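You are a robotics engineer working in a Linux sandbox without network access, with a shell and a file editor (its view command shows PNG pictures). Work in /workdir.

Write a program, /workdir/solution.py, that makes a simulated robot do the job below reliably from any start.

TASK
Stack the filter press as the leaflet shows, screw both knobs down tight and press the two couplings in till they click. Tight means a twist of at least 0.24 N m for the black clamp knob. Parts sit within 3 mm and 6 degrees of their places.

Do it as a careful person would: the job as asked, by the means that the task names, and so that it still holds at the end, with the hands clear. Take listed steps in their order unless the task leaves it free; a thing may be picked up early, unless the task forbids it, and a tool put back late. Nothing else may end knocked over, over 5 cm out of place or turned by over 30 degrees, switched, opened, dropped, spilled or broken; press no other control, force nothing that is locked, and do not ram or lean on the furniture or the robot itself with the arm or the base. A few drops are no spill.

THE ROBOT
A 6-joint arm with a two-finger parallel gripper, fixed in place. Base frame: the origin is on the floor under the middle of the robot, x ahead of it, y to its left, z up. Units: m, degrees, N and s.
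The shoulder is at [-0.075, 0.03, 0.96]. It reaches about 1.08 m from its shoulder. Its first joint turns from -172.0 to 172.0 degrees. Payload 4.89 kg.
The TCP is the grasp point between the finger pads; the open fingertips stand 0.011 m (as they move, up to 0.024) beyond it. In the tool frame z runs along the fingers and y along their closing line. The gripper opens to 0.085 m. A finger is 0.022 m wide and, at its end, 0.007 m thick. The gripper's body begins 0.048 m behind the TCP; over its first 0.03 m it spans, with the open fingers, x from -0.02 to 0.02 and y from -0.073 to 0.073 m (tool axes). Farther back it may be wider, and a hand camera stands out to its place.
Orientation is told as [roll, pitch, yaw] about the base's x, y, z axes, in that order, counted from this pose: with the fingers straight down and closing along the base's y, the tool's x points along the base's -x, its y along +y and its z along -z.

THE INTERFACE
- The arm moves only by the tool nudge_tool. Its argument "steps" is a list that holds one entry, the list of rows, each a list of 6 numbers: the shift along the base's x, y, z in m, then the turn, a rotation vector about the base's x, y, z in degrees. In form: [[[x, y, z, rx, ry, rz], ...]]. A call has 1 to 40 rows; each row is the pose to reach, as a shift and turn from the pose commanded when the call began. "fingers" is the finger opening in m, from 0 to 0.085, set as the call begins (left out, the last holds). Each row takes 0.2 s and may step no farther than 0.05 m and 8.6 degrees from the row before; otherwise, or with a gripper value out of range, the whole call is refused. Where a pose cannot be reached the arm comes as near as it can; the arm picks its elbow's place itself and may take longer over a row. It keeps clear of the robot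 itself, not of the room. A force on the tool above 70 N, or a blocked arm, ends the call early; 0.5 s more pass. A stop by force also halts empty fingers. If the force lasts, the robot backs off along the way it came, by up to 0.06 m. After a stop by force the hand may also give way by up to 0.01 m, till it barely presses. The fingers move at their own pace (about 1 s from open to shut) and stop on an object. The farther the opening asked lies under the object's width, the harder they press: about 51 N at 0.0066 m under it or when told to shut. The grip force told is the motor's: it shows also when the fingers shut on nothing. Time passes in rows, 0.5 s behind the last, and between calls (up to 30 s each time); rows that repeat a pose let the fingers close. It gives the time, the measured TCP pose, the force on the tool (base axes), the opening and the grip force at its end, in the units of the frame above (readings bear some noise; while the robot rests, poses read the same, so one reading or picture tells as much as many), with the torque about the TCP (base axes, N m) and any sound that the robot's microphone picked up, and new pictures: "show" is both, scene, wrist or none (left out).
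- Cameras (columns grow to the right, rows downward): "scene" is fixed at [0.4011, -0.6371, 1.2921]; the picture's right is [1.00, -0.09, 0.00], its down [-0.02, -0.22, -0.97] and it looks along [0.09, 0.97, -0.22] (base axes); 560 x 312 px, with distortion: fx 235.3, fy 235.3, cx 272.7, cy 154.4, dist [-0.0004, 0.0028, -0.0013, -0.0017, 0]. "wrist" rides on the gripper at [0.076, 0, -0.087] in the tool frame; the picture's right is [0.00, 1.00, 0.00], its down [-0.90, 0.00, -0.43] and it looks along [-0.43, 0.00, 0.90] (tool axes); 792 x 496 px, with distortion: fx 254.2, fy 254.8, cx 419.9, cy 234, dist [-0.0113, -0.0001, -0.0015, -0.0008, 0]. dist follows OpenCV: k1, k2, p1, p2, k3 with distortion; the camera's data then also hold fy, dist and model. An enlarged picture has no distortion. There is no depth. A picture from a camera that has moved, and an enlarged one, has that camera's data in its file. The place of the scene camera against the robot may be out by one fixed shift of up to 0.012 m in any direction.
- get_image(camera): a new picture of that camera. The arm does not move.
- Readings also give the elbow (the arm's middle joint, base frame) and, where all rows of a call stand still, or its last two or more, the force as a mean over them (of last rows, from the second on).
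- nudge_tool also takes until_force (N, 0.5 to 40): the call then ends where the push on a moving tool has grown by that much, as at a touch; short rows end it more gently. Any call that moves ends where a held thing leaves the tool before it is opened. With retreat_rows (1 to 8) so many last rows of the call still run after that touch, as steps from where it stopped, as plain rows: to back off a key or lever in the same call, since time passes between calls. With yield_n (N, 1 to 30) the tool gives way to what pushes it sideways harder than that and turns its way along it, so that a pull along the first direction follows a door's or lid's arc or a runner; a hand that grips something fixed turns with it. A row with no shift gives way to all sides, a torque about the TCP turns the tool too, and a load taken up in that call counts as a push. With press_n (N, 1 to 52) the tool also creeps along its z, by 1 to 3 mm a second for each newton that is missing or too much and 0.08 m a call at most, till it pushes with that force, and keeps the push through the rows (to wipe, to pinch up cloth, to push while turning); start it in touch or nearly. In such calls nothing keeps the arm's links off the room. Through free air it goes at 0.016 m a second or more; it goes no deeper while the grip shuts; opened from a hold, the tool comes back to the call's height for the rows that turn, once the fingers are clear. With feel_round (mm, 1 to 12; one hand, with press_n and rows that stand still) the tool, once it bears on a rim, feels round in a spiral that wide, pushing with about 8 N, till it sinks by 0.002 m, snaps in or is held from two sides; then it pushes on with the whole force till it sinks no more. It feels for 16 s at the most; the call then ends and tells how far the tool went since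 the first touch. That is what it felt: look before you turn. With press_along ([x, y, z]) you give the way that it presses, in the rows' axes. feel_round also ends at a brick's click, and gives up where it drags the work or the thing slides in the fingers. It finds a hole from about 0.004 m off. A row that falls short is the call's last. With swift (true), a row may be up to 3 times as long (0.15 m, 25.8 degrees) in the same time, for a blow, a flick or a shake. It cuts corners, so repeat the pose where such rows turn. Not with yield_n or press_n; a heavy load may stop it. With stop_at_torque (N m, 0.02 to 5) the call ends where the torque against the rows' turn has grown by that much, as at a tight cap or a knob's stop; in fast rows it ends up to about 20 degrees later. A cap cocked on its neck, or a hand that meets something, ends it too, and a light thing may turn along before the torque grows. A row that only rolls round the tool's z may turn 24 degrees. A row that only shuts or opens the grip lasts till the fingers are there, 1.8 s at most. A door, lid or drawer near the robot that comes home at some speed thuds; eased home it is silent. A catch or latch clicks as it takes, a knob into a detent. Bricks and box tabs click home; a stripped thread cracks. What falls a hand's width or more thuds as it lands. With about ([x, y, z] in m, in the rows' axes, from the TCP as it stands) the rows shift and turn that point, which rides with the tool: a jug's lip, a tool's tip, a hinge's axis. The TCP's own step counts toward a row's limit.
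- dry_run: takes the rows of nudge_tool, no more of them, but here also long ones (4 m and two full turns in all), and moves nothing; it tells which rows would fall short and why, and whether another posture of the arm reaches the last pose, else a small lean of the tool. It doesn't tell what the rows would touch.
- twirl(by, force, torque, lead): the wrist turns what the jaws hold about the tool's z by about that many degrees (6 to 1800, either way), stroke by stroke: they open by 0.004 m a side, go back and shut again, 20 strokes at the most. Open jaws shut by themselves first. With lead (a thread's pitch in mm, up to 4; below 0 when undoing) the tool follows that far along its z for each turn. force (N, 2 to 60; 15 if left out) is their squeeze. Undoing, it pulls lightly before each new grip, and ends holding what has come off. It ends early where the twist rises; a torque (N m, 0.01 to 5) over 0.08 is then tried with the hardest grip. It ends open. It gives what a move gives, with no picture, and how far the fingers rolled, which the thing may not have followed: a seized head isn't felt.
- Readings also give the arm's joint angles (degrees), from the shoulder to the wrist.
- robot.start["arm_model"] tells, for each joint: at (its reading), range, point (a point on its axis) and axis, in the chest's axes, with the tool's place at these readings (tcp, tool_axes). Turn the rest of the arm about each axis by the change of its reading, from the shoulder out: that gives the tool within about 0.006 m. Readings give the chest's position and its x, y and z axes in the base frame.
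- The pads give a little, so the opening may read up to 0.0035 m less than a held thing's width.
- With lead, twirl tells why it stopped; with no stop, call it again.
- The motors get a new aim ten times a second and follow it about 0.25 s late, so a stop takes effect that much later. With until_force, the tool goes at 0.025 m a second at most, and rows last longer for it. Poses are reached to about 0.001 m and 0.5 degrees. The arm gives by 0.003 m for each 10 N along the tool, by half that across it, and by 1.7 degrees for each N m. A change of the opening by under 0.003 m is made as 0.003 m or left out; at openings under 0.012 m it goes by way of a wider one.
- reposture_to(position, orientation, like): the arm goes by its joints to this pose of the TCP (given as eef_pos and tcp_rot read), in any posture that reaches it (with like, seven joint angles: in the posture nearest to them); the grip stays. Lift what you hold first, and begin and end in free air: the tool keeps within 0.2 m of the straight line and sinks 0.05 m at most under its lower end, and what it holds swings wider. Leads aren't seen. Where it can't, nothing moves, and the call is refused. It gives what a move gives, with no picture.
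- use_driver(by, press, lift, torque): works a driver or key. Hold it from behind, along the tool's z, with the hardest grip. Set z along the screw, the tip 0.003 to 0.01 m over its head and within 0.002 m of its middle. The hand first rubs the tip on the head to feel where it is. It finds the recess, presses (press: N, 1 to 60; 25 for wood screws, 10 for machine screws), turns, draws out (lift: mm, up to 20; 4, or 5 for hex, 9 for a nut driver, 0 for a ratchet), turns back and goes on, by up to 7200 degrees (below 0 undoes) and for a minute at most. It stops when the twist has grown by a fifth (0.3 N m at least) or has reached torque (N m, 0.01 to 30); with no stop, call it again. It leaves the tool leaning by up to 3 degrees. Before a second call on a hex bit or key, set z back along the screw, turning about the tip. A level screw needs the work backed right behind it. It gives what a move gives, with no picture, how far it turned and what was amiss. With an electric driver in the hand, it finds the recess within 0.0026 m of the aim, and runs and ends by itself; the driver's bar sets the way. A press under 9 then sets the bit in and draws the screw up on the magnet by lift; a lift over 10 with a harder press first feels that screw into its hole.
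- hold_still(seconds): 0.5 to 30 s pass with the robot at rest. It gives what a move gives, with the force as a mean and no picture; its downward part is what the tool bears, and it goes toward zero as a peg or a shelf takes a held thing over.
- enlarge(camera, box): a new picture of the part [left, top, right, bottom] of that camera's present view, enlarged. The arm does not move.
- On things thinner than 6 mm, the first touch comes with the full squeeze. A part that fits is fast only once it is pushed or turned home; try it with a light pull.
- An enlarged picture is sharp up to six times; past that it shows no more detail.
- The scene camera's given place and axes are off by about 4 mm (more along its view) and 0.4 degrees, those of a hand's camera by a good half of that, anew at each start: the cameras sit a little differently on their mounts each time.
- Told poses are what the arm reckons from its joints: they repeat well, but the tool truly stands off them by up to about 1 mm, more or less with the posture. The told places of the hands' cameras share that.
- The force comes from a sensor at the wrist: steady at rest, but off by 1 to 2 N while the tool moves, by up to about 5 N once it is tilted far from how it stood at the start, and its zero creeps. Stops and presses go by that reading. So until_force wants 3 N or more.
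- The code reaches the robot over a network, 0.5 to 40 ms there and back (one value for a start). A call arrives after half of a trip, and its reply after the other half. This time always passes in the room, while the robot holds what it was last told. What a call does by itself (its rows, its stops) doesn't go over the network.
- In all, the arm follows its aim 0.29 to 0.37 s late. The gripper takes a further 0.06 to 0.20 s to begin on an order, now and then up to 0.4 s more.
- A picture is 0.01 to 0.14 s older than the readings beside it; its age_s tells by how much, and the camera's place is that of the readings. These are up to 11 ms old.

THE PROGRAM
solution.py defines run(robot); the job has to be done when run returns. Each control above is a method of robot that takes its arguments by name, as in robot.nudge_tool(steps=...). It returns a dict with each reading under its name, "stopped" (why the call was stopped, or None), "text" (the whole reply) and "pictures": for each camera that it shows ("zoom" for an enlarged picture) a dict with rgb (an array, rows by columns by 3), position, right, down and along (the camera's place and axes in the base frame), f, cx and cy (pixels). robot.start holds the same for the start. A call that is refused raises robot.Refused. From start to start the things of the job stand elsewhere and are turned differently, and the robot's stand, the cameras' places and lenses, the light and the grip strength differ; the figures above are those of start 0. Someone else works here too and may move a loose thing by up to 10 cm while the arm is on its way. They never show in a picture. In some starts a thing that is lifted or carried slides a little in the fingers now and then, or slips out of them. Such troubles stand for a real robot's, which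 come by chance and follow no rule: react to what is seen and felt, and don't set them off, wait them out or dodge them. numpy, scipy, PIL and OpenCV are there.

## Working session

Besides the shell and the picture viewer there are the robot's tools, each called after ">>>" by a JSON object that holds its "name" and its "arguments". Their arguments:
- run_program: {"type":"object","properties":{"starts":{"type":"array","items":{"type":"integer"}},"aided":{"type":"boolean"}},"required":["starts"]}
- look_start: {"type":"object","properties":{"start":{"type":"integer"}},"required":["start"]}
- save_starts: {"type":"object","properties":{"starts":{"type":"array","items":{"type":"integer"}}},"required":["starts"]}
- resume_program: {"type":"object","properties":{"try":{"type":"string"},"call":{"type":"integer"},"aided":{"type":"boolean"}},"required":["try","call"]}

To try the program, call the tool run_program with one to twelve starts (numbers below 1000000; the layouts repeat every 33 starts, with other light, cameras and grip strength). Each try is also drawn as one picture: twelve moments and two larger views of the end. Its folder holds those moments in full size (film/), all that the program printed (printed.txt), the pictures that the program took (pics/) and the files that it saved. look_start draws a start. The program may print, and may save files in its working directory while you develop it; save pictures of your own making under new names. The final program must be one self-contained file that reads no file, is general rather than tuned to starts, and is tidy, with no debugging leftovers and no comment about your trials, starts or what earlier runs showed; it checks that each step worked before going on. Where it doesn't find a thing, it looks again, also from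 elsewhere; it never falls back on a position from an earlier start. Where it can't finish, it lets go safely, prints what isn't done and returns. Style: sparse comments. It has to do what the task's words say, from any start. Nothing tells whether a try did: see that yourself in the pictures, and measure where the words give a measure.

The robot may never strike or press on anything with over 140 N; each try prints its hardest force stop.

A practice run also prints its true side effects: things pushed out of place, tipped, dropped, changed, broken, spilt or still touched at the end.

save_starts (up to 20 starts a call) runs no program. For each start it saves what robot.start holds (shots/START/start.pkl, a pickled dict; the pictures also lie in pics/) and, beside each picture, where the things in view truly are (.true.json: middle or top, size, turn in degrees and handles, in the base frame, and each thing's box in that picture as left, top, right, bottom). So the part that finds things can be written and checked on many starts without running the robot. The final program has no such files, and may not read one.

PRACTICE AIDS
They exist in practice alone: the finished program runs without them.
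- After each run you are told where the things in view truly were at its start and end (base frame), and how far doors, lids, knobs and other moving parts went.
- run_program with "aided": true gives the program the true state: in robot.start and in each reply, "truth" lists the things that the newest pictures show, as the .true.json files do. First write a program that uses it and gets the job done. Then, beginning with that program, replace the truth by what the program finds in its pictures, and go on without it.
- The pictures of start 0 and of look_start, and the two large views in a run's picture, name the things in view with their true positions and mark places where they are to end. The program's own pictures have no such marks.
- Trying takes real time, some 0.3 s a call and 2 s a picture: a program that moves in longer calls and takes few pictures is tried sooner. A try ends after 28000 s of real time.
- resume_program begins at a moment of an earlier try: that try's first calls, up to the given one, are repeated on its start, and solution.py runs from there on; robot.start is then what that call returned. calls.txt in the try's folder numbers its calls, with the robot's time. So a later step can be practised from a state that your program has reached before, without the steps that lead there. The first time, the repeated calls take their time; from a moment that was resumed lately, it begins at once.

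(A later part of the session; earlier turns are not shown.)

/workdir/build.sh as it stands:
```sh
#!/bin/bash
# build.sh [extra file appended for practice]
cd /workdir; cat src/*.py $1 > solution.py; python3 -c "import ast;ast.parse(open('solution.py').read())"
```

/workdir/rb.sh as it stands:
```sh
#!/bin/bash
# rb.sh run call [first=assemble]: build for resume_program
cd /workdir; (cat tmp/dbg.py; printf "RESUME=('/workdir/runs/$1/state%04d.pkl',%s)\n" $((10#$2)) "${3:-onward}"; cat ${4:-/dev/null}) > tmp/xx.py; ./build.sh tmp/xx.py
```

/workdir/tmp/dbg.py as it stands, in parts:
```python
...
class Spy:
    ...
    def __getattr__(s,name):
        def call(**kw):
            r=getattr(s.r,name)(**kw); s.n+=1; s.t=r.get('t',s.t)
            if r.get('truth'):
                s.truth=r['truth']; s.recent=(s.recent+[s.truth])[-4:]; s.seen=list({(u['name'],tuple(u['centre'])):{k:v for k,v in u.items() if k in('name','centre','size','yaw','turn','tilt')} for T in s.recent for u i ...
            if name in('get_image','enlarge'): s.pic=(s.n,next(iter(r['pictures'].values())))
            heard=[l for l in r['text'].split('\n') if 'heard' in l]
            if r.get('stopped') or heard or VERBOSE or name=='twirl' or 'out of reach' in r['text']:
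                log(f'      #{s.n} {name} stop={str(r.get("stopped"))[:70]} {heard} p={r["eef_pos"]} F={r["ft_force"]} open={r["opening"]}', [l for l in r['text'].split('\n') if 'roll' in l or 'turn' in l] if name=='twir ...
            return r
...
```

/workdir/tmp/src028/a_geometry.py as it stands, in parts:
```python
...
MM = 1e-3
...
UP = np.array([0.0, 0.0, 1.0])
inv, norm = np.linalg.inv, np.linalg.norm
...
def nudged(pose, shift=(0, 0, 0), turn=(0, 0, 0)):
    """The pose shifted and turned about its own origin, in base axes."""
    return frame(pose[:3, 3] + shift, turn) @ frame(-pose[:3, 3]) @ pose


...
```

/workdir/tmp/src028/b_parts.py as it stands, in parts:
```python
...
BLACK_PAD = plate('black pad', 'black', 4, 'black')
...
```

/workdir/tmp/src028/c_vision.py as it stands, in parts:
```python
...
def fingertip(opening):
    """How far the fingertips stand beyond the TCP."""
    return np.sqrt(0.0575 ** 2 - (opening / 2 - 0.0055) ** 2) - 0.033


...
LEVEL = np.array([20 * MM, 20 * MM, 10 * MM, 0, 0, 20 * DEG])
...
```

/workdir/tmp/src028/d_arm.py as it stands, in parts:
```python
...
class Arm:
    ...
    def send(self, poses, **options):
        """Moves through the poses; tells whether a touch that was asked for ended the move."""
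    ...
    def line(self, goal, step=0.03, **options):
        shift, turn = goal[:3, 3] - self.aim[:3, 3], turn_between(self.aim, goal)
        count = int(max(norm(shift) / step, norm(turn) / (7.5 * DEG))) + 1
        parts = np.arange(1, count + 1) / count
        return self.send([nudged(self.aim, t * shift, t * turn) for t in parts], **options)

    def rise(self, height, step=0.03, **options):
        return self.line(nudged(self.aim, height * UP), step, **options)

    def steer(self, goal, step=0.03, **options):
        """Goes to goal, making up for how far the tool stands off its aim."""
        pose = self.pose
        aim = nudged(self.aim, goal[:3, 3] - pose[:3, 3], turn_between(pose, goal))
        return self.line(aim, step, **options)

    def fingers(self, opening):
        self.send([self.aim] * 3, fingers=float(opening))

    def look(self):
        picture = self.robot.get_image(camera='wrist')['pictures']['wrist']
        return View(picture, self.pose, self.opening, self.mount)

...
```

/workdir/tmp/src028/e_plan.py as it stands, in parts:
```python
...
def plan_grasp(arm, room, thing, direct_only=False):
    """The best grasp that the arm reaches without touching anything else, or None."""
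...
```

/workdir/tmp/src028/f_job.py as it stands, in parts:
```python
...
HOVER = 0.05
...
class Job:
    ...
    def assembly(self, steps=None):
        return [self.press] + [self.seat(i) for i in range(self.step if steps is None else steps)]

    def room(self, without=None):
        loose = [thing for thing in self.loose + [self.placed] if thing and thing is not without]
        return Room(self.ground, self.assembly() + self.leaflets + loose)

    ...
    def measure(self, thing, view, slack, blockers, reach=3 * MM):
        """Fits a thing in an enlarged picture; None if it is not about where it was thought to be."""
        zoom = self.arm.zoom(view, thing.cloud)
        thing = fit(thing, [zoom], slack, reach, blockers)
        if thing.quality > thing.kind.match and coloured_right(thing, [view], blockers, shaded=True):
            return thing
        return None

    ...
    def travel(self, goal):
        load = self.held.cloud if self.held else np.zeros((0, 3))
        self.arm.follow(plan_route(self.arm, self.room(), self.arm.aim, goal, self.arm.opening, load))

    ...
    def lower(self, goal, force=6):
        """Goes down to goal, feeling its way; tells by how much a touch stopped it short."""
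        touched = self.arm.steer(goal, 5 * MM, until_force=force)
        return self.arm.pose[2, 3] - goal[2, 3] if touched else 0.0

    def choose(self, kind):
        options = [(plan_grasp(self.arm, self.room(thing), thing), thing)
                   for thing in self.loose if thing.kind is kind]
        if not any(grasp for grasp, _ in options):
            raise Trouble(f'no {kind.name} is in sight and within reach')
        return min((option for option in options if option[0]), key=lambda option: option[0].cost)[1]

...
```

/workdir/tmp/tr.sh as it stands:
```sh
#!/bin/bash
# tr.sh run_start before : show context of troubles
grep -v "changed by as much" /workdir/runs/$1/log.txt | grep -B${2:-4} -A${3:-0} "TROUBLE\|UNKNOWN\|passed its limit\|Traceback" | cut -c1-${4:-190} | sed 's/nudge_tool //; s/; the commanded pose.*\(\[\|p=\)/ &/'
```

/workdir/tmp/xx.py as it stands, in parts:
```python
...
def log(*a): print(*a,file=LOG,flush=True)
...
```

```bash
cd /workdir; sed -n '160,190p' runs/028_start5/calls.txt | cut -c1-260; cat tmp/mt.py; ls runs/028_start5/pics | tr '\n' ' ' | cut -c1-1500
```

```text
160 258.3 s enlarge
161 260.0 s nudge_tool
162 263.3 s nudge_tool
163 263.3 s get_image
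164 263.3 s enlarge
165 264.4 s nudge_tool
166 265.5 s nudge_tool
167 267.7 s nudge_tool
168 269.6 s nudge_tool
169 271.7 s nudge_tool
170 271.7 s get_image
171 271.7 s enlarge
172 276.8 s nudge_tool
173 276.8 s get_image
174 276.8 s enlarge
175 279.1 s nudge_tool
176 280.9 s nudge_tool
177 282.2 s nudge_tool
178 284.2 s nudge_tool
179 286.3 s nudge_tool
180 286.3 s get_image
181 286.3 s enlarge
182 287.4 s nudge_tool
183 288.5 s nudge_tool
184 290.8 s nudge_tool
185 292.6 s nudge_tool
186 294.3 s nudge_tool
187 296.4 s nudge_tool
188 299.8 s nudge_tool
189 303.9 s nudge_tool
190 305.8 s nudge_tool
import sys,cv2,numpy as np,glob
# usage: mt.py cols width files...
cols,w=int(sys.argv[1]),int(sys.argv[2]); fs=sys.argv[3:]
h=int(w*0.626); ims=[]
for f in fs:
    a=cv2.imread(f); a=cv2.resize(a,(w,h),interpolation=cv2.INTER_AREA if a.shape[1]>w else cv2.INTER_CUBIC); cv2.putText(a,f.split('/')[-1][:-4],(4,14),0,0.45,(0,255,255),1); ims.append(a)
while len(ims)%cols: ims.append(ims[0]*0)
cv2.imwrite('/workdir/tmp/m.png',np.vstack([np.hstack(ims[i:i+cols]) for i in range(0,len(ims),cols)]))
000_scene.json 000_scene.png 000_wrist.json 000_wrist.png 006_wrist.json 006_wrist.png 009_wrist.json 009_wrist.png 010_zoom.json 010_zoom.png 012_wrist.json 012_wrist.png 013_zoom.json 013_zoom.png 016_wrist.json 016_wrist.png 017_zoom.json 017_zoom.png 019_wrist.json 019_wrist.png 020_zoom.json 020_zoom.png 022_wrist.json 022_wrist.png 023_zoom.json 023_zoom.png 026_wrist.json 026_wrist.png 027_zoom.json 027_zoom.png 029_wrist.json 029_wrist.png 030_zoom.json 030_zoom.png 033_wrist.json 033_wrist.png 034_zoom.json 034_zoom.png 036_wrist.json 036_wrist.png 037_zoom.json 037_zoom.png 040_wrist.json 040_wrist.png 041_zoom.json 041_zoom.png 043_wrist.json 043_wrist.png 044_zoom.json 044_zoom.png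 047_wrist.json 047_wrist.png 049_wrist.json 049_wrist.png 052_wrist.json 052_wrist.png 054_wrist.json 054_wrist.png 057_wrist.json 057_wrist.png 059_wrist.json 059_wrist.png 064_wrist.json 064_wrist.png 065_zoom.json 065_zoom.png 072_wrist.json 072_wrist.png 073_zoom.json 073_zoom.png 077_wrist.json 077_wrist.png 078_zoom.json 078_zoom.png 080_wrist.json 080_wrist.png 081_zoom.json 081_zoom.png 083_wrist.json 083_wrist.png 084_zoom.json 084_zoom.png 094_wrist.json 094_wrist.png 095_zoom.json 095_zoom.png 096_wrist.json 096_wrist.png 097_zoom.json 097_zoom.png 101_wrist.json 101_wrist.png 102_zoom.json 102_zoom.png 109_wrist.json 109_wrist.png 110_zoom.json 110_zoom.png 114_wrist.json 114_wrist.png 115_zoom.json 115_zoom.png 124_wrist.json 124_wrist.png 125_zoom.json 125_zoom.png 126_wri
```

```bash
cd /workdir; cat runs/028_start5/printed.txt | head; grep -n "fingers" runs/028_start5/calls.txt | head -3; ls runs/028_start5/pics | grep -v json | sed -n '95,125p' | tr '\n' ' '; grep "pick_up" runs/028_start*/log.txt | grep pad | cut -c1-140
```

```text
Trouble: the fingers missed the black pad
Trouble: the fingers missed the black pad
Trouble: the fingers missed the black pad
Trouble: the fingers missed the black pad
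Trouble: the fingers missed the black pad
Trouble: the fingers missed the black pad
Trouble: the fingers missed the black pad
Not fitted: black pad, yellow frame, blue plate, brown pad, yellow frame, head plate, sleeve, sleeve, knob, knob, green coupling, red coupling
246_zoom.png 252_wrist.png 253_zoom.png 264_wrist.png 266_wrist.png 268_wrist.png 270_wrist.png 273_wrist.png 275_wrist.png 279_wrist.png 280_zoom.png 291_wrist.png 293_wrist.png 295_wrist.png 297_wrist.png 299_wrist.png 301_wrist.png 305_wrist.png 306_zoom.png 316_wrist.png 319_wrist.png 321_wrist.png 323_wrist.png 325_wrist.png 327_wrist.png 331_wrist.png 332_zoom.png 342_wrist.png 344_wrist.png 347_wrist.png 349_wrist.png runs/028_start0/log.txt:#87 t153 s1 pick_up white pad direct=True opening=0.056 F=18.3 lean=0
runs/028_start0/log.txt:#166 t267 s4 pick_up black pad direct=True opening=0.056 F=18.6 lean=0
runs/028_start0/log.txt:#247 t385 s7 pick_up brown pad direct=True opening=0.0555 F=18.1 lean=0
runs/028_start1/log.txt:#93 t156 s1 pick_up white pad direct=True opening=0.056 F=17.2 lean=0
runs/028_start1/log.txt:#172 t273 s4 pick_up black pad direct=True opening=0.0557 F=15.9 lean=0
runs/028_start1/log.txt:#253 t396 s7 pick_up brown pad direct=True opening=0.0557 F=16.6 lean=0
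runs/028_start10/log.txt:#89 t153 s1 pick_up white pad direct=True opening=0.0555 F=18.0 lean=0
runs/028_start10/log.txt:#167 t265 s4 pick_up black pad direct=True opening=0.0559 F=17.1 lean=0
runs/028_start10/log.txt:#249 t387 s7 pick_up brown pad direct=True opening=0.0555 F=18.2 lean=0
runs/028_start11/log.txt:#87 t152 s1 pick_up white pad direct=True opening=0.0556 F=17.1 lean=0
runs/028_start11/log.txt:#165 t262 s4 pick_up black pad direct=True opening=0.056 F=17.2 lean=0
runs/028_start11/log.txt:#245 t376 s7 pick_up brown pad direct=True opening=0.056 F=16.7 lean=0
runs/028_start14/log.txt:#87 t157 s1 pick_up white pad direct=True opening=0.0557 F=17.1 lean=0
runs/028_start14/log.txt:#167 t274 s4 pick_up black pad direct=True opening=0.056 F=15.9 lean=0
runs/028_start14/log.txt:#266 t422 s7 pick_up brown pad direct=True opening=0.056 F=17.0 lean=0
runs/028_start26/log.txt:#87 t153 s1 pick_up white pad direct=True opening=0.056 F=16.0 lean=0
runs/028_start26/log.txt:#165 t271 s4 pick_up black pad direct=True opening=0.0557 F=15.4 lean=0
runs/028_start26/log.txt:#245 t388 s7 pick_up brown pad direct=True opening=0.0557 F=15.4 lean=0
runs/028_start3/log.txt:#145 t273 s1 pick_up white pad direct=True opening=0.0556 F=16.2 lean=0
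runs/028_start3/log.txt:#223 t383 s4 pick_up black pad direct=True opening=0.056 F=15.7 lean=0
runs/028_start3/log.txt:#322 t526 s7 pick_up brown pad direct=True opening=0.0556 F=15.8 lean=0
runs/028_start4/log.txt:#97 t168 s1 pick_up white pad direct=True opening=0.0559 F=16.9 lean=0
runs/028_start4/log.txt:#175 t278 s4 pick_up black pad direct=True opening=0.0555 F=17.1 lean=0
runs/028_start4/log.txt:#253 t385 s7 pick_up brown pad direct=True opening=0.0559 F=17.0 lean=0
runs/028_start5/log.txt:#93 t158 s1 pick_up white pad direct=True opening=0.0554 F=16.3 lean=0
runs/028_start5/log.txt:#171 t272 s4 pick_up black pad direct=False opening=0.0561 F=16.0 lean=15
runs/028_start6/log.txt:#84 t147 s1 pick_up white pad direct=True opening=0.0559 F=16.9 lean=0
runs/028_start6/log.txt:#164 t266 s4 pick_up black pad direct=True opening=0.0556 F=16.2 lean=0
runs/028_start6/log.txt:#289 t474 s7 pick_up brown pad direct=True opening=0.0556 F=16.0 lean=0
runs/028_start7/log.txt:#87 t143 s1 pick_up white pad direct=True opening=0.0555 F=17.8 lean=0
runs/028_start7/log.txt:#165 t257 s4 pick_up black pad direct=True opening=0.0555 F=17.9 lean=0
runs/028_start7/log.txt:#245 t372 s7 pick_up brown pad direct=True opening=0.0555 F=18.2 lean=0
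runs/028_start9/log.txt:#132 t248 s1 pick_up white pad direct=True opening=0.056 F=16.6 lean=0
runs/028_start9/log.txt:#210 t355 s4 pick_up black pad direct=True opening=0.056 F=16.0 lean=0
runs/028_start9/log.txt:#288 t458 s7 pick_up brown pad direct=True opening=0.0557 F=17.1 lean=0
```

```bash
cd /workdir; ls runs/028_start5/pics | grep -v json | sed -n '72,96p' | tr '\n' ' '; sed -n '/#184 t291/,/#212/p' runs/028_start5/log.txt | cut -c1-220; python3 tmp/mt.py 3 520 runs/028_start5/pics/{204_wrist,205_zoom,245_wrist,246_zoom,252_wrist,253_zoom}.png 2>&1 | tail -1
```

```text
182_wrist.png 183_zoom.png 184_wrist.png 185_zoom.png 188_wrist.png 189_zoom.png 196_wrist.png 197_zoom.png 199_wrist.png 200_zoom.png 207_wrist.png 208_zoom.png 219_wrist.png 221_wrist.png 223_wrist.png 225_wrist.png 227_wrist.png 230_wrist.png 234_wrist.png 235_zoom.png 241_wrist.png 242_zoom.png 245_wrist.png 246_zoom.png 252_wrist.png #184 t291 s4 lower short 0.0 F=[-0.1 -0.5  0. ] d=[0.15 0.16 0.02] r=[0.13 0.15 0.04]
TROUBLE the fingers missed the black pad
--- #185 take_stock 4 black pad
#201 t321 s4 survey cpu 21 leaflets [0.79] loose 12/12 bla0.80 yel0.67 yel0.66 blu0.77 bro0.68 hea0.80 sle0.82 sle0.66 kno0.85 kno0.75 gre0.62 red0.59
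#205   measure sleeve q0.93 d=[-1.08 -0.13  0.  ] r=[0.   0.   1.26] err [ 0.65  0.02 -0.1 ]
#208 t354 s4 lower short 0.0 F=[ 0.1 -0.2 -0.8] d=[ 0.09 -0.27 -0.66] r=[ 0.2  -0.18 -0.11]
#212 t358 s4 measure_held sleeve q0.72 d=[ 0.   -0.43 -0.25] r=[-0.08  1.45  0.1 ] err [-0.34  0.12 -0.46]
AttributeError: 'NoneType' object has no attribute 'shape'
```

```bash
cd /workdir; python3 tmp/mt.py 3 520 runs/028_start5/pics/{196_wrist,197_zoom,199_wrist,207_wrist,208_zoom,252_wrist}.png 2>&1 | tail -1
```

```text
(no output)
```

View /workdir/tmp/m.png

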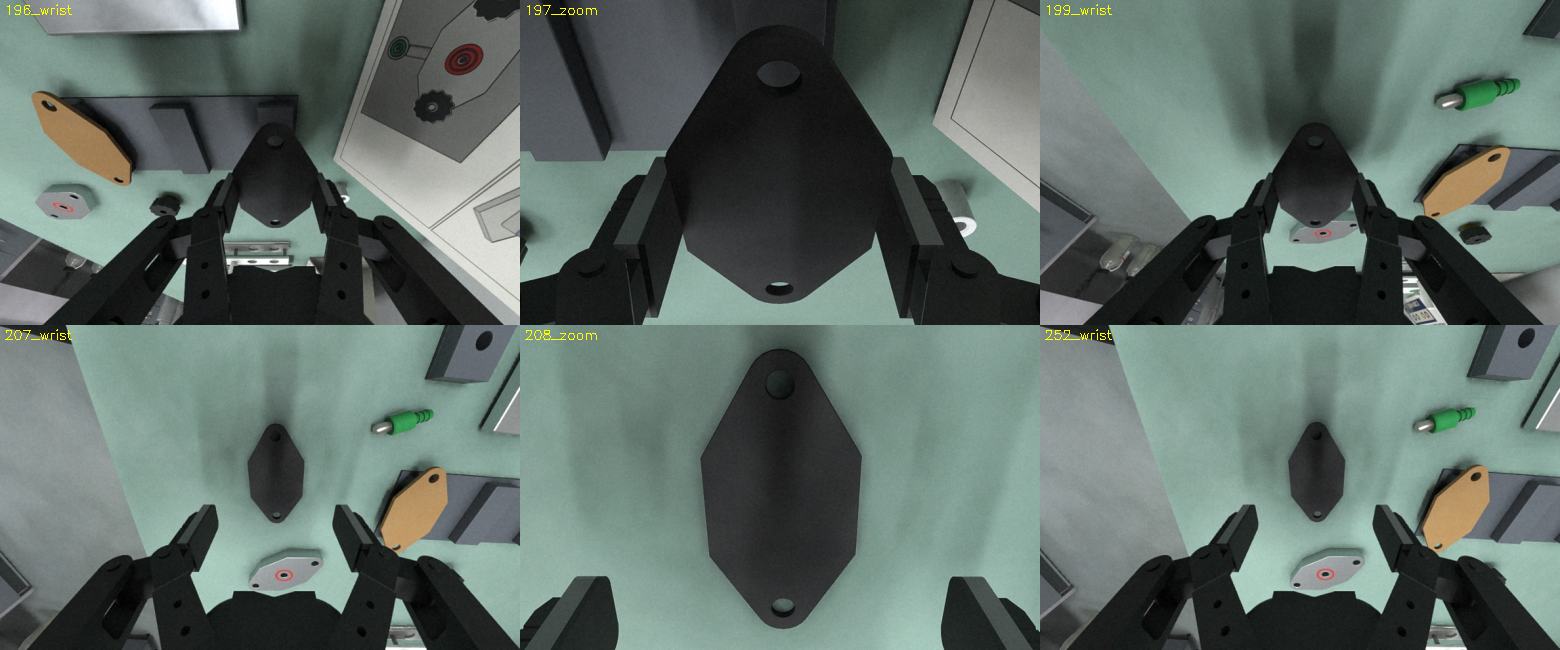

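```bash
cd /workdir; cat > tmp/e1.py <<'EOF'
VERBOSE=True
def first(j):
    arm=j.arm; thing=j.choose(BLACK_PAD); grasp=plan_grasp(arm,j.room(thing),thing)
    arm.fingers(0.085); j.travel(nudged(grasp.pose,HOVER*UP))
    seen=j.measure(thing,j.look(),LEVEL,j.assembly(),5*MM); log('pad z',seen.pose[2,3],j.floor)
    pose=seen.pose@inv(thing.pose)@grasp.pose
    log('plan z',pose[2,3],'tip',pose[2,3]-fingertip(0.056))
    arm.steer(nudged(pose,0.03*UP),fingers=0.062); arm.steer(nudged(pose,0.01*UP))
    j.lower(nudged(pose,-0.01*UP),force=4); arm.line(arm.pose); arm.send([arm.aim]*3)
    z=arm.pose[2,3]; log('touch',z,'tip',z-fingertip(arm.opening),arm.force)
    touch=arm.pose
    for dz in (3,2,1.5,1.0,0.5,0):
        arm.steer(nudged(touch,(dz*MM+fingertip(0.056)-fingertip(0.062))*UP)); 
        arm.steer(nudged(touch,(dz*MM+fingertip(0.056)-fingertip(0.062))*UP)); 
        arm.fingers(0.053); log('dz',dz,'tip',arm.pose[2,3]-fingertip(0.056),arm.opening,arm.reply['grasp_force'],arm.force)
        if arm.reply['grasp_force']>5:
            j.look(); arm.rise(0.01,5*MM); log('lifted',arm.opening,arm.reply['grasp_force']); j.look(); arm.rise(-0.0095,5*MM)
        arm.fingers(0.062)
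    arm.rise(0.05)
RESUME=(RESUME[0],first)
EOF
./rb.sh 028_start5 218 onward tmp/e1.py
```

```text
(no output)
```

>>> {"name": "resume_program", "arguments": {"try": "028_start5", "call": 218, "aided": true}}

```text
start 5: the program ran to its end; ended at 376 s after 3 calls; force stops 0; side effects: none; picture: runs/029_start5/film.png
truly, at the start (base frame, m): blue drain plate middle [0.52, 0.657, 0.745], turned -144.0 degrees; white filter pad middle [0.805, 0.402, 0.756], turned -45.0 degrees; yellow spacer frame middle [0.297, 0.651, 0.745], turned 89.0 degrees; blue drain plate middle [0.489, 0.416, 0.745], turned -72.0 degrees; black filter pad middle [0.868, 0.465, 0.756], turned -45.0 degrees; yellow spacer frame middle [0.412, 0.748, 0.745], turned -82.0 degrees; blue drain plate middle [0.462, 0.899, 0.745], turned 93.0 degrees; brown filter pad middle [0.741, 0.338, 0.756], turned -45.0 degrees; yellow spacer frame middle [0.387, 0.545, 0.745], turned 54.0 degrees; steel head plate middle [0.73, 0.171, 0.747], turned -100.0 degrees; white sleeve middle [0.729, 0.632, 0.751], turned -33.0 degrees; white sleeve middle [0.982, 0.468, 0.751], turned 142.0 degrees; black clamp knob middle [0.888, 0.333, 0.75], turned 115.0 degrees; black clamp knob middle [0.835, 0.278, 0.75], turned 74.0 degrees; red inlet coupling middle [0.606, 0.623, 0.748], turned -46.0 degrees; green outlet coupling middle [0.646, 0.371, 0.748], turned 157.0 degrees
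truly, at the end (base frame, m): yellow spacer frame middle [0.297, 0.651, 0.745], turned 89.0 degrees; blue drain plate middle [0.695, 0.539, 0.805], turned 135.0 degrees; black filter pad middle [0.619, 0.25, 0.742], turned -40.0 degrees; yellow spacer frame middle [0.412, 0.748, 0.745], turned -82.0 degrees; blue drain plate middle [0.462, 0.899, 0.745], turned 93.0 degrees; brown filter pad middle [0.741, 0.338, 0.756], turned -45.0 degrees; yellow spacer frame middle [0.695, 0.54, 0.795], turned -45.0 degrees; steel head plate middle [0.73, 0.171, 0.747], turned -100.0 degrees; white sleeve middle [0.547, 0.587, 0.751], turned -34.0 degrees; white sleeve middle [0.982, 0.468, 0.751], turned 142.0 degrees; black clamp knob middle [0.888, 0.333, 0.75], turned 115.0 degrees; black clamp knob middle [0.835, 0.278, 0.75], turned 74.0 degrees; red inlet coupling middle [0.606, 0.623, 0.748], turned -46.0 degrees; green outlet coupling middle [0.646, 0.371, 0.748], turned 157.0 degrees; coupling block middle [0.607, 0.451, 0.749], turned -45.0 degrees; pad rest middle [0.805, 0.402, 0.747], turned -45.0 degrees

  File "solution.py", line 932, in look
    view = self.arm.look()
  File "solution.py", line 669, in look
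    picture = self.robot.get_image(camera='wrist')['pictures']['wrist']
              ~~~~~~~~~~~~~~~~~~~~^^^^^^^^^^^^^^^^
  File "solution.py", line 1364, in call
    log(f'      #{s.n} {name} stop={str(r.get("stopped"))[:70]} {heard} p={r["eef_pos"]} F={r["ft_force"]} open={r["opening"]}', [l for l in r['text'].split('\n') if 'roll' in l or 'turn' in l] if name=='twirl' else '')
                                                                           ~^^^^^^^^^^^
KeyError: 'eef_pos'
```

```bash
cd /workdir; sed -i "s/if r.get('stopped') or heard or VERBOSE or name=='twirl'/if r.get('stopped') or heard or VERBOSE and 'eef_pos' in r or name=='twirl'/" tmp/dbg.py; ./rb.sh 028_start5 218 onward tmp/e1.py
```

```text
(no output)
```

>>> {"name": "resume_program", "arguments": {"try": "028_start5", "call": 218, "aided": true}}

```text
start 5: the program ran to its end; ended at 425 s after 46 calls; force stops 0; side effects: none; picture: runs/030_start5/film.png
truly, at the start (base frame, m): blue drain plate middle [0.52, 0.657, 0.745], turned -144.0 degrees; white filter pad middle [0.805, 0.402, 0.756], turned -45.0 degrees; yellow spacer frame middle [0.297, 0.651, 0.745], turned 89.0 degrees; blue drain plate middle [0.489, 0.416, 0.745], turned -72.0 degrees; black filter pad middle [0.868, 0.465, 0.756], turned -45.0 degrees; yellow spacer frame middle [0.412, 0.748, 0.745], turned -82.0 degrees; blue drain plate middle [0.462, 0.899, 0.745], turned 93.0 degrees; brown filter pad middle [0.741, 0.338, 0.756], turned -45.0 degrees; yellow spacer frame middle [0.387, 0.545, 0.745], turned 54.0 degrees; steel head plate middle [0.73, 0.171, 0.747], turned -100.0 degrees; white sleeve middle [0.729, 0.632, 0.751], turned -33.0 degrees; white sleeve middle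 [0.982, 0.468, 0.751], turned 142.0 degrees; black clamp knob middle [0.888, 0.333, 0.75], turned 115.0 degrees; black clamp knob middle [0.835, 0.278, 0.75], turned 74.0 degrees; red inlet coupling middle [0.606, 0.623, 0.748], turned -46.0 degrees; green outlet coupling middle [0.646, 0.371, 0.748], turned 157.0 degrees
truly, at the end (base frame, m): yellow spacer frame middle [0.297, 0.651, 0.745], turned 89.0 degrees; blue drain plate middle [0.695, 0.539, 0.805], turned 135.0 degrees; black filter pad middle [0.619, 0.249, 0.742], turned -40.0 degrees; yellow spacer frame middle [0.412, 0.748, 0.745], turned -82.0 degrees; blue drain plate middle [0.462, 0.899, 0.745], turned 93.0 degrees; brown filter pad middle [0.741, 0.338, 0.756], turned -45.0 degrees; yellow spacer frame middle [0.695, 0.54, 0.795], turned -45.0 degrees; steel head plate middle [0.73, 0.171, 0.747], turned -100.0 degrees; white sleeve middle [0.547, 0.587, 0.751], turned -34.0 degrees; white sleeve middle [0.982, 0.468, 0.751], turned 142.0 degrees; black clamp knob middle [0.888, 0.333, 0.75], turned 115.0 degrees; black clamp knob middle [0.835, 0.278, 0.75], turned 74.0 degrees; red inlet coupling middle [0.606, 0.623, 0.748], turned -46.0 degrees; green outlet coupling middle [0.646, 0.371, 0.748], turned 157.0 degrees; coupling block middle [0.607, 0.451, 0.749], turned -45.0 degrees; pad rest middle [0.805, 0.402, 0.747], turned -45.0 degrees
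```

```bash
cd /workdir; grep -v "nudge_tool stop=None" runs/030_start5/log.txt | cut -c1-200
```

```text
#222   measure black pad q0.98 d=[-0.47  1.23  0.41] r=[0.   0.   0.17] err [-0.4   0.19  0.32]
pad z 0.7403160618594297 0.739901839563453
plan z 0.7617310880807214 tip 0.7418160618594296
      #225 nudge_tool stop=stopped in row 5: the force on the tool changed by as much as was aske [] p=[0.6187, 0.2501, 0.7587] F=[-0.9, -0.9, 1.0] open=0.062 
#225 t380 s4 lower short 7.0 F=[-0.9 -0.9  1. ] d=[ 0.1  -0.09  6.97] r=[-0.09  0.21  0.  ]
touch 0.7587 tip 0.7401636050930995 [-0.4 -0.5  0.1]
dz 3 tip 0.7440849737787082 0.0531 0.5 [-0.1  0.3  1.8]
dz 2 tip 0.7437849737787082 0.0535 0.7 [-0.1  0.7  3.3]
dz 1.5 tip 0.7436849737787081 0.0535 0.7 [-0.9  0.4  3.5]
dz 1.0 tip 0.7412849737787082 0.0561 15.7 [-0.6 -0.6 -0.3]
lifted 0.0561 16.2
dz 0.5 tip 0.7406849737787082 0.0561 16.5 [-0.7 -0.2 -0.2]
lifted 0.0561 16.1
dz 0 tip 0.7402849737787082 0.0561 16.3 [-0.3  0.3 -0.1]
lifted 0.0561 17.1
end 264 425.4 39.65980124473572
```

```bash
cd /workdir
sed -n '/fit_next 12 knob/,$p' runs/028_start11/log.txt | cut -c1-250 | sed 's/nudge_tool //; s/the force on the tool changed by as much as was aske/touch/' | head -120
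```

```text
--- #383 fit_next 12 knob
#387   measure knob q0.92 d=[-0.48 -0.58  0.  ] r=[ 0.    0.   -0.14] err [0.15 0.48 0.3 ]
#390 t576 s12 lower short 0.0 F=[0.1 0.4 0. ] d=[-0.35 -0.48 -0.03] r=[ 0.18 -0.31  0.33]
#394 t580 s12 measure_held knob q0.88 d=[-0.41 -0.1  -0.35] r=[ 0.07 -1.54 -0.34] err [0.36 0.58 0.25]
#394 t580 s12 pick_up knob direct=True opening=0.0348 F=31.1 lean=0
#398 t587 s12 measure_held knob q0.88 d=[ 0.19 -0.05  0.1 ] r=[ 0.07  1.35 -0.08] err [-0.14  0.58  0.54]
      #401 stop=stopped in row 4: touch [] p=[0.557, 0.5357, 0.9224] F=[0.3, 1.0, 0.4] open=0.0348 
#401 t591 s12 lower short 4.5 F=[0.3 1.  0.4] d=[-0.36  0.84  4.55] r=[-0.1  -0.24 -0.06]
#401 t591 s12 insert 
      #402 twirl stop=None [] p=[0.5574, 0.5363, 0.9195] F=[0.2, 0.7, -0.6] open=0.0516 ['fingers rolled: 1060.0']
      #403 twirl stop=None [] p=[0.5567, 0.5356, 0.9177] F=[0.6, 0.8, -0.5] open=0.0516 ['fingers rolled: 900.0']
      #404 twirl stop=the twist at the wrist rose to the torque asked for [] p=[0.5573, 0.5361, 0.917] F=[-0.2, 0.8, -0.7] open=0.0516 ['fingers rolled: 228.0']
#404 t761 s12 tighten 
#409   measure press q0.75 d=[0.13 0.08 0.  ] r=[ 0.    0.   -0.02] 
#411 t766 s12 sight q0.98 off [-0.77 -0.34  1.09] err [-0.27 -0.8   1.39] seat err [ 0.5  -0.46  0.3 ]
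--- #411 fit_next 13 knob
#416   measure knob q0.63 d=[ 0.75 -2.05  0.  ] r=[0.   0.   0.65] err [ 0.27 -0.23  0.3 ]
#419 t781 s13 lower short 0.0 F=[-1.   0.2 -1.1] d=[ 0.32 -0.58 -0.01] r=[-0.06  0.08 -0.01]
#423 t785 s13 measure_held knob q0.98 d=[ 1.45  0.85 -2.63] r=[ 0.3  -0.73  0.2 ] err [-0.25 -0.28  2.18]
#423 t785 s13 pick_up knob direct=False opening=0.036 F=40.8 lean=45
#426 t790 s13 measure_held knob q0.98 d=[0.23 0.03 0.34] r=[-0.01  1.15 -0.05] err [ 0.   -0.63  2.11]
      #427 stop=stopped in row 8: touch [] p=[0.7931, 0.253, 0.7721] F=[-1.2, 0.7, -1.4] open=0.036 
#427 t793 s13 lower short 3.6 F=[-1.2  0.7 -1.4] d=[0.16 0.14 3.65] r=[ 0.1  -0.2   0.36]
#429 t796 s13 put_down 
#433   measure knob q0.78 d=[0.18 0.99 0.  ] r=[0.   0.   0.15] err [ 0.67 -0.23  0.3 ]
#436 t809 s13 lower short 0.0 F=[ 0.3  0.7 -0.3] d=[-0.77  0.03 -0.13] r=[-0.32 -0.17  0.15]
#440 t813 s13 measure_held knob q0.88 d=[-0.1   0.19 -0.25] r=[-0.1  -0.28 -0.09] err [0.02 0.14 0.55]
#440 t813 s13 pick_up knob direct=True opening=0.0348 F=27.5 lean=0
#444 t820 s13 measure_held knob q0.80 d=[ 0.   -0.03  0.02] r=[-0.03  0.25  0.07] err [ 0.1   0.1  -0.17]
      #447 stop=stopped in row 3: touch [] p=[0.6203, 0.4722, 0.9227] F=[-0.5, 3.8, -4.0] open=0.0348 
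#447 t824 s13 lower short 4.9 F=[-0.5  3.8 -4. ] d=[-0.49  0.82  4.93] r=[ 0.11  0.22 -0.24]
#447 t824 s13 insert 
      #448 twirl stop=the grip shut on nothing ['heard: thud'] p=[0.621, 0.4683, 0.9251] F=[0.2, 0.7, -0.7] open=0.0 ['fingers rolled: 170.0']
      #449 twirl stop=the jaws are shut, and hold nothing [] p=[0.621, 0.4683, 0.9251] F=[0.4, 0.8, -1.0] open=0.0 ['fingers rolled: 0.0']
      #450 twirl stop=the jaws are shut, and hold nothing [] p=[0.621, 0.4683, 0.9251] F=[0.3, 0.8, -0.9] open=0.0 ['fingers rolled: 0.0']
      #451 twirl stop=the jaws are shut, and hold nothing [] p=[0.621, 0.4683, 0.9251] F=[0.4, 0.8, -0.8] open=0.0 ['fingers rolled: 0.0']
      #452 twirl stop=the jaws are shut, and hold nothing [] p=[0.621, 0.4683, 0.9251] F=[0.2, 0.7, -0.8] open=0.0 ['fingers rolled: 0.0']
TROUBLE the knob does not get tight
--- #452 take_stock 13 knob
#468 t882 s13 survey cpu 12 leaflets [0.79] loose 3/3 kno0.82 gre0.64 red0.67
--- #468 fit_next 13 knob
#472   measure knob q0.80 d=[-0.84 -1.06  0.  ] r=[0.   0.   1.53] err [-0.15  0.35  0.3 ]
#475 t905 s13 lower short 0.0 F=[ 0.1  1.  -0.3] d=[0.35 0.35 0.17] r=[0.14 0.17 0.24]
#479 t909 s13 measure_held knob q0.92 d=[-0.11  0.03 -0.42] r=[ 0.15 -0.06  0.14] err [ 0.02  0.56 -0.08]
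#479 t909 s13 pick_up knob direct=True opening=0.0348 F=28.1 lean=0
#483 t916 s13 measure_held knob q0.81 d=[ 0.11 -0.02 -0.16] r=[ 0.01 -0.02  0.02] err [-0.27 -0.29  0.09]
#486   measure press q0.82 d=[-0.57 -1.44  0.  ] r=[ 0.    0.   -0.26] 
#489 t923 s13 measure_held knob q0.81 d=[0.   0.   0.02] r=[0.04 0.09 0.02] err [ 0.18 -0.42  0.37]
      #492 stop=stopped in row 4: touch [] p=[0.6215, 0.4726, 0.9224] F=[0.0, 1.2, -0.7] open=0.0348 
#492 t926 s13 lower short 4.7 F=[ 0.   1.2 -0.7] d=[-0.03  0.34  4.67] r=[-0.29 -0.12 -0.11]
#492 t926 s13 insert 
      #493 twirl stop=None [] p=[0.621, 0.4719, 0.9199] F=[0.4, 1.4, -0.8] open=0.0516 ['fingers rolled: 1070.0']
      #494 twirl stop=None [] p=[0.6206, 0.4722, 0.9187] F=[0.8, 1.0, -0.5] open=0.0516 ['fingers rolled: 900.0']
      #495 twirl stop=the twist at the wrist rose to the torque asked for [] p=[0.6203, 0.4721, 0.9185] F=[0.8, 0.8, -0.8] open=0.0516 ['fingers rolled: 203.0']
#495 t1096 s13 tighten 
#500   measure press q0.76 d=[ 0.32 -0.02  0.  ] r=[ 0.    0.   -0.05] 
#502 t1102 s13 sight q0.95 off [-0.75  0.02  1.21] err [-0.55  0.11  1.51] seat err [0.21 0.1  0.3 ]
#505 t1107 s14 lower short 0.0 F=[ 0.4  0.9 -0.2] d=[ 0.41 -0.35  0.17] r=[-0.22 -0.01  0.24]
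      #506 twirl stop=the twist at the wrist rose to the torque asked for [] p=[0.5573, 0.5359, 0.9153] F=[0.4, 1.1, -0.4] open=0.0516 ['fingers rolled: 5.0']
#506 t1120 s14 tighten 
#507 t1122 s14 retighten 
--- #507 fit_next 14 green coupling
#511   measure green coupling q0.66 d=[ 0.51 -0.51  0.  ] r=[-0.   -0.   -0.15] err [ 0.33 -0.07 -0.26]
#514 t1135 s14 lower short 0.0 F=[-0.7  0.7 -1. ] d=[ 0.06 -0.65 -0.46] r=[ 0.04 -0.11 -0.3 ]
#518 t1140 s14 measure_held green coupling q0.77 d=[ 0.46  0.71 -0.47] r=[ 0.07  0.22 -0.15] err [ 0.25 -0.31  0.31]
#518 t1140 s14 pick_up green coupling direct=True opening=0.0164 F=29.1 lean=45
#523 t1150 s14 measure_held green coupling q0.78 d=[ 0.37  0.01 -0.34] r=[-0.    0.16 -0.01] err [-0.32 -0.25 -0.11]
      #527 stop=stopped in row 4: touch [] p=[0.5355, 0.4491, 0.8061] F=[-1.0, 0.6, -1.5] open=0.0164 
#527 t1156 s14 lower short 5.5 F=[-1.   0.6 -1.5] d=[0.52 0.32 5.48] r=[-0.18  0.36 -0.14]
#534 t1163 s14 plug_in True
#534 t1163 s14 insert 
#540   measure press q0.79 d=[0.05 0.11 0.  ] r=[ 0.    0.   -0.02] 
      #544 stop=stopped in row 5: touch [] p=[0.547, 0.462, 0.8356] F=[0.7, 0.9, -0.8] open=0.0 
#544 t1182 s14 lower short 13.6 F=[ 0.7  0.9 -0.8] d=[-0.03  0.6  13.56] r=[0.07 0.07 0.06]
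#560 t1206 s14 click_in 0.0035636250606375652
#564   measure press q0.88 d=[ 0.03 -0.13  0.  ] r=[0.   0.   0.03] 
      #568 stop=stopped in row 5: touch [] p=[0.5472, 0.4615, 0.835] F=[0.7, 1.0, -0.2] open=0.0 
#568 t1220 s14 lower short 13.0 F=[ 0.7  1.  -0.2] d=[ 0.12  0.25 12.96] r=[0.28 0.14 0.03]
#584 t1244 s14 click_in 0.0033636250606375873
#588   measure press q0.83 d=[-0.04  0.01  0.  ] r=[ 0.    0.   -0.01] 
      #592 stop=stopped in row 5: touch [] p=[0.547, 0.4612, 0.8349] F=[0.4, 0.8, -0.6] open=0.0 
#592 t1258 s14 lower short 12.9 F=[ 0.4  0.8 -0.6] d=[-0.03 -0.06 12.86] r=[0.28 0.14 0.04]
#608 t1281 s14 click_in 0.0035636250606375652
TROUBLE the green coupling does not come home
--- #608 take_stock 14 green coupling
#624 t1309 s14 survey cpu 5 leaflets [0.82] loose 1/2 red0.66
   UNKNOWN {'name': 'green outlet coupling', 'centre': [0.547, 0.461, 0.788], 'size': [0.017, 0.017, 0.046], 'yaw': -150.0, 'tilt': 1}
#628   measure press q0.80 d=[-0.6 -1.1  0. ] r=[ 0.    0.   -0.17] 
      #632 stop=stopped in row 5: touch [] p=[0.5475, 0.4617, 0.8349] F=[0.8, 0.6, 0.1] open=0.0 
#632 t1328 s14 lower short 12.9 F=[0.8 0.6 0.1] d=[ 0.67  0.55 12.86] r=[ 0.    0.   -0.22]
#648 t1352 s14 click_in 0.0035636250606375652
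#652   measure press q0.85 d=[0.3  0.11 0.  ] r=[0.   0.   0.03] 
      #656 stop=stopped in row 5: touch [] p=[0.5474, 0.4617, 0.8349] F=[0.7, 0.7, -0.5] open=0.0 
#656 t1366 s14 lower short 12.9 F=[ 0.7  0.7 -0.5] d=[ 0.24  0.47 12.86] r=[ 0.07  0.07 -0.25]
#672 t1390 s14 click_in 0.0036636250606375542
#676   measure press q0.81 d=[ 0.15 -0.24  0.  ] r=[0.   0.   0.05] 
      #680 stop=stopped in row 5: touch [] p=[0.5475, 0.4617, 0.8352] F=[0.5, 0.6, 0.1] open=0.0 
#680 t1404 s14 lower short 13.2 F=[0.5 0.6 0.1] d=[ 0.16  0.74 13.16] r=[ 0.07  0.21 -0.3 ]
#696 t1428 s14 click_in 0.0032636250606375983
TROUBLE the green coupling does not come home
--- #696 take_stock 14 green coupling
#712 t1454 s14 survey cpu 5 leaflets [0.69] loose 1/2 red0.70
   UNKNOWN {'name': 'green outlet coupling', 'centre': [0.547, 0.461, 0.788], 'size': [0.017, 0.017, 0.046], 'yaw': -149.0, 'tilt': 1}
#716   measure press q0.83 d=[-0.02 -0.84  0.  ] r=[ 0.    0.   -0.02] 
      #720 stop=stopped in row 5: touch [] p=[0.5473, 0.4611, 0.8349] F=[0.4, 0.6, 0.0] open=0.0 
#720 t1473 s14 lower short 12.9 F=[0.4 0.6 0. ] d=[-0.04 -0.12 12.86] r=[-0.21  0.07  0.07]
#736 t1497 s14 click_in 0.003763625060637543
#740   measure press q0.81 d=[-0.12 -0.02  0.  ] r=[0.   0.   0.01] 
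      #744 stop=stopped in row 5: touch [] p=[0.5475, 0.4611, 0.8348] F=[0.6, 1.0, -0.1] open=0.0 
#744 t1510 s14 lower short 12.8 F=[ 0.6  1.  -0.1] d=[ 0.27 -0.09 12.76] r=[0.28 0.28 0.06]
#760 t1534 s14 click_in 0.003763625060637543
#764   measure press q0.79 d=[-0.08  0.15  0.  ] r=[0.   0.   0.05] 
      #768 stop=stopped in row 5: touch [] p=[0.5478, 0.4615, 0.8349] F=[0.6, 1.0, -0.2] open=0.0 
#768 t1548 s14 lower short 12.9 F=[ 0.6  1.  -0.2] d=[ 0.61  0.2  12.86] r=[-0.14 -0.    0.1 ]
#784 t1572 s14 click_in 0.0033636250606375873
TROUBLE the green coupling does not come home
--- #784 take_stock 14 green coupling
#800 t1598 s14 survey cpu 4 leaflets [0.9] loose 1/2 red0.65
   UNKNOWN {'name': 'green outlet coupling', 'centre': [0.547, 0.462, 0.788], 'size': [0.017, 0.017, 0.046], 'yaw': -150.0, 'tilt': 0}
#804   measure press q0.81 d=[ 0.04 -0.78  0.  ] r=[ 0.    0.   -0.17] 
```

```bash
cd /workdir; sed -n '/#804   measure/,$p' runs/028_start11/log.txt | cut -c1-250 | sed 's/nudge_tool //; s/the force on the tool changed by as much as was aske/touch/' | head -40; grep -h "heard\|click_in\|passed its" runs/028_start*/log.txt | grep -v twirl | cut -c1-200 | sed 's/nudge_tool //' | head -90
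```

```text
#804   measure press q0.81 d=[ 0.04 -0.78  0.  ] r=[ 0.    0.   -0.17] 
      #808 stop=stopped in row 5: touch [] p=[0.5477, 0.4621, 0.8347] F=[0.5, 0.7, 0.4] open=0.0 
#808 t1616 s14 lower short 12.7 F=[0.5 0.7 0.4] d=[ 0.42  0.7  12.66] r=[ 0.21 -0.07 -0.05]
      #822 stop=None ['heard: snap'] p=[0.5483, 0.4626, 0.8302] F=[-8.2, -3.6, 48.3] open=0.0 
#823 t1638 s14 click_in 0.00016362506063760662
--- #823 fit_next 15 red coupling
#827   measure red coupling q0.67 d=[ 0.32 -0.45  0.  ] r=[-0.    0.    0.97] err [ 0.43 -0.33 -0.26]
#830 t1650 s15 lower short 0.0 F=[-0.3  0.8 -0.1] d=[0.22 0.4  0.64] r=[-0.36  0.2   0.14]
#834 t1654 s15 measure_held red coupling q0.84 d=[-0.24  0.37  0.63] r=[ 0.19  0.16 -0.37] err [ 0.33 -0.12 -1.25]
#834 t1654 s15 pick_up red coupling direct=True opening=0.0164 F=33.8 lean=45
#838 t1664 s15 measure_held red coupling q0.78 d=[ 1.    0.07 -1.  ] r=[-0.02  0.16  0.04] err [0.26 0.23 0.63]
      #842 stop=stopped in row 3: touch [] p=[0.5761, 0.4907, 0.895] F=[-1.0, 0.5, -1.2] open=0.0164 
#842 t1670 s15 lower short 4.9 F=[-1.   0.5 -1.2] d=[-0.53  0.33  4.9 ] r=[-0.04 -0.16 -0.1 ]
#850 t1678 s15 plug_in True
#850 t1678 s15 insert 
#856   measure press q0.86 d=[-0.1 -0.3  0. ] r=[ 0.    0.   -0.14] 
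#857   measure head plate q0.80 d=[-0.51  0.51 -0.3 ] r=[0.   0.   0.28] err [-0.1  -0.78 -0.5 ]
      #861 stop=stopped in row 5: touch [] p=[0.5895, 0.5051, 0.925] F=[1.0, 0.9, 0.8] open=0.0 
#861 t1698 s15 lower short 13.0 F=[1.  0.9 0.8] d=[ 0.6   0.88 12.96] r=[0.   0.   0.39]
      #869 stop=None ['heard: snap'] p=[0.5901, 0.5054, 0.9194] F=[0.5, 1.7, 19.3] open=0.0 
#870 t1711 s15 click_in -0.0006363749393624163
end 874 1717.6 2430.3416862487793
      #527 stop=None ['heard: snap'] p=[0.6172, 0.4631, 0.8295] F=[-1.2, 0.0, 20.5] open=0.0 
#528 t1137 s14 click_in -0.0003070562655701492
      #579 stop=stopped in row 3: the force on the tool passed its limit at 70 N (the  ['heard: snap'] p=[0.6613, 0.5055, 0.9193] F=[-1.1, -0.9, 2.7] open=0.0 
#580 t1215 s15 click_in -0.0005070562655701272
      #500 stop=None ['heard: snap'] p=[0.5131, 0.4974, 0.8297] F=[-1.9, -0.5, 26.0] open=0.0 
#501 t1107 s14 click_in -0.00034776783990153604
      #570 stop=None ['heard: snap'] p=[0.555, 0.5402, 0.9194] F=[0.2, 1.3, 31.8] open=0.0 
#571 t1217 s15 click_in -0.000647767839901503
      #543 stop=None ['heard: snap'] p=[0.5829, 0.4274, 0.8298] F=[-5.3, -3.5, 26.1] open=0.0 
#544 t1187 s14 click_in -8.209467522357627e-05
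      #609 stop=None ['heard: snap'] p=[0.625, 0.4706, 0.9192] F=[0.0, 0.2, 14.5] open=0.0 
#610 t1290 s15 click_in -0.0006820946752235102
#560 t1206 s14 click_in 0.0035636250606375652
#584 t1244 s14 click_in 0.0033636250606375873
#608 t1281 s14 click_in 0.0035636250606375652
#648 t1352 s14 click_in 0.0035636250606375652
#672 t1390 s14 click_in 0.0036636250606375542
#696 t1428 s14 click_in 0.0032636250606375983
#736 t1497 s14 click_in 0.003763625060637543
#760 t1534 s14 click_in 0.003763625060637543
#784 t1572 s14 click_in 0.0033636250606375873
      #822 stop=None ['heard: snap'] p=[0.5483, 0.4626, 0.8302] F=[-8.2, -3.6, 48.3] open=0.0 
#823 t1638 s14 click_in 0.00016362506063760662
      #869 stop=None ['heard: snap'] p=[0.5901, 0.5054, 0.9194] F=[0.5, 1.7, 19.3] open=0.0 
#870 t1711 s15 click_in -0.0006363749393624163
      #546 stop=stopped in row 4: the force on the tool passed its limit at 70 N (the  ['heard: snap'] p=[0.5125, 0.5697, 0.8296] F=[-1.8, -2.8, 4.6] open=0.0 
#547 t1177 s14 click_in -0.0003628169148902627
#600 t1262 s15 click_in 0.004337183085109775
#626 t1304 s15 click_in 0.00373718308510973
#652 t1347 s15 click_in 0.003237183085109785
#729 t1485 s15 click_in 0.002937183085109818
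      #747 stop=stopped in row 4: the force on the tool passed its limit at 70 N (the  ['heard: snap'] p=[0.5537, 0.6105, 0.9196] F=[-0.6, -1.2, 2.4] open=0.0 
#748 t1516 s15 click_in -0.0003628169148902627
      #531 stop=None ['heard: snap'] p=[0.546, 0.5318, 0.8795] F=[0.6, -0.4, -0.7] open=0.0 
#531 t1133 s14 click_in 0.003100115832860406
#540 t1150 s14 click_in 1.158328604144998e-07
      #617 stop=None ['heard: snap'] p=[0.5899, 0.5755, 0.9187] F=[1.1, -1.2, 31.2] open=0.0 
#618 t1270 s15 click_in -0.0009998841671395864
      #656 stop=None ['heard: snap'] p=[0.584, 0.569, 0.8289] F=[-0.7, 0.1, 22.7] open=0.0 
#657 t1402 s14 click_in -0.0006138880179220596
      #711 stop=None ['heard: snap'] p=[0.6246, 0.6106, 0.9181] F=[-3.9, -2.4, 39.4] open=0.0 
#712 t1487 s15 click_in -0.0014138880179219715
      #530 stop=stopped in row 3: the force on the tool passed its limit at 70 N (the  ['heard: snap'] p=[0.5836, 0.4976, 0.83] F=[0.5, -1.1, 0.9] open=0.0 
#531 t1123 s14 click_in -0.0004332696136585268
      #599 stop=stopped in row 4: the force on the tool passed its limit at 75 N (the  ['heard: snap'] p=[0.6249, 0.5402, 0.9197] F=[-0.9, -1.4, 3.4] open=0.0 
#600 t1224 s15 click_in -0.0007332696136584937
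      #572 stop=stopped in row 4: the force on the tool passed its limit at 95 N (the  ['heard: snap'] p=[0.5477, 0.534, 0.8296] F=[-1.8, -3.4, 6.1] open=0.0 
#573 t1248 s14 click_in -0.00016817935728763445
      #677 stop=None ['heard: snap'] p=[0.5892, 0.5761, 0.9187] F=[-1.6, -3.1, 29.7] open=0.0 
#678 t1432 s15 click_in -0.0010681793572876463
      #95 stop=None ['heard: thud'] p=[0.7232, -0.1104, 0.8916] F=[0.1, -0.3, 0.3] open=0.0699 
#516 t1138 s14 click_in 0.0032709817015612597
      #534 stop=None ['heard: snap'] p=[0.6648, -0.1108, 0.8299] F=[-2.4, 0.7, 35.0] open=0.0 
#535 t1170 s14 click_in -0.00032901829843878794
      #659 stop=None ['heard: snap'] p=[0.7247, -0.1098, 0.9193] F=[-2.2, -0.6, 30.5] open=0.0 
#660 t1408 s15 click_in -0.0009290182984387219
#557 t1186 s14 click_in 0.0034146427053691752
      #581 stop=None ['heard: snap'] p=[0.5815, 0.4972, 0.8805] F=[1.0, 0.3, -0.5] open=0.0 
#581 t1224 s14 click_in 0.0026146427053691523
      #622 stop=None ['heard: snap'] p=[0.625, 0.5401, 0.9194] F=[0.7, 0.8, 13.1] open=0.0 
#623 t1290 s15 click_in -0.0009853572946307843
```

```bash
cd /workdir; tmp/tr.sh 028_start7 6 1 230 | head -60
```

```text
#524 t1152 s14 lower short 12.5 F=[ 0.7 -1.1  3.2] d=[ 0.66 -0.22 12.47] r=[ 0.1 -0.   0.2]
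      #534 stop=None ['heard: snap'] p=[0.6648, -0.1108, 0.8299] F=[-2.4, 0.7, 35.0] open=0.0 
#535 t1170 s14 click_in -0.00032901829843878794
--- #535 fit_next 15 red coupling
#540   measure red coupling q0.62 d=[-0.67  1.24  0.  ] r=[0.   0.   0.61] err [-0.46  0.27 -0.07]
      #543 stop=None [] p=[0.4979, -0.0178, 0.7709] F=[0.4, -0.4, 1.1] open=0.0318 
TROUBLE a pose was out of reach
--- #543 take_stock 15 red coupling
#559 t1217 s15 survey cpu 3 leaflets [0.91] loose 1/1 red0.71
--- #559 fit_next 15 red coupling
#564   measure red coupling q0.62 d=[-0.31  0.99  0.  ] r=[ 0.  -0.   0.2] err [-0.42  0.16 -0.07]
      #567 stop=None [] p=[0.4978, -0.0176, 0.7711] F=[-0.1, -0.6, 0.5] open=0.0326 
TROUBLE a pose was out of reach
--- #567 take_stock 15 red coupling
#584 t1268 s15 survey cpu 3 leaflets [1.0] loose 1/1 red0.71
--- #584 fit_next 15 red coupling
#589   measure red coupling q0.62 d=[-0.96  0.69  0.  ] r=[ 0.   -0.    0.26] err [-0.66 -0.11 -0.07]
      #592 stop=None [] p=[0.4978, -0.0179, 0.7696] F=[-0.4, -0.6, 1.4] open=0.0318 
TROUBLE a pose was out of reach
--- #592 take_stock 15 red coupling
```

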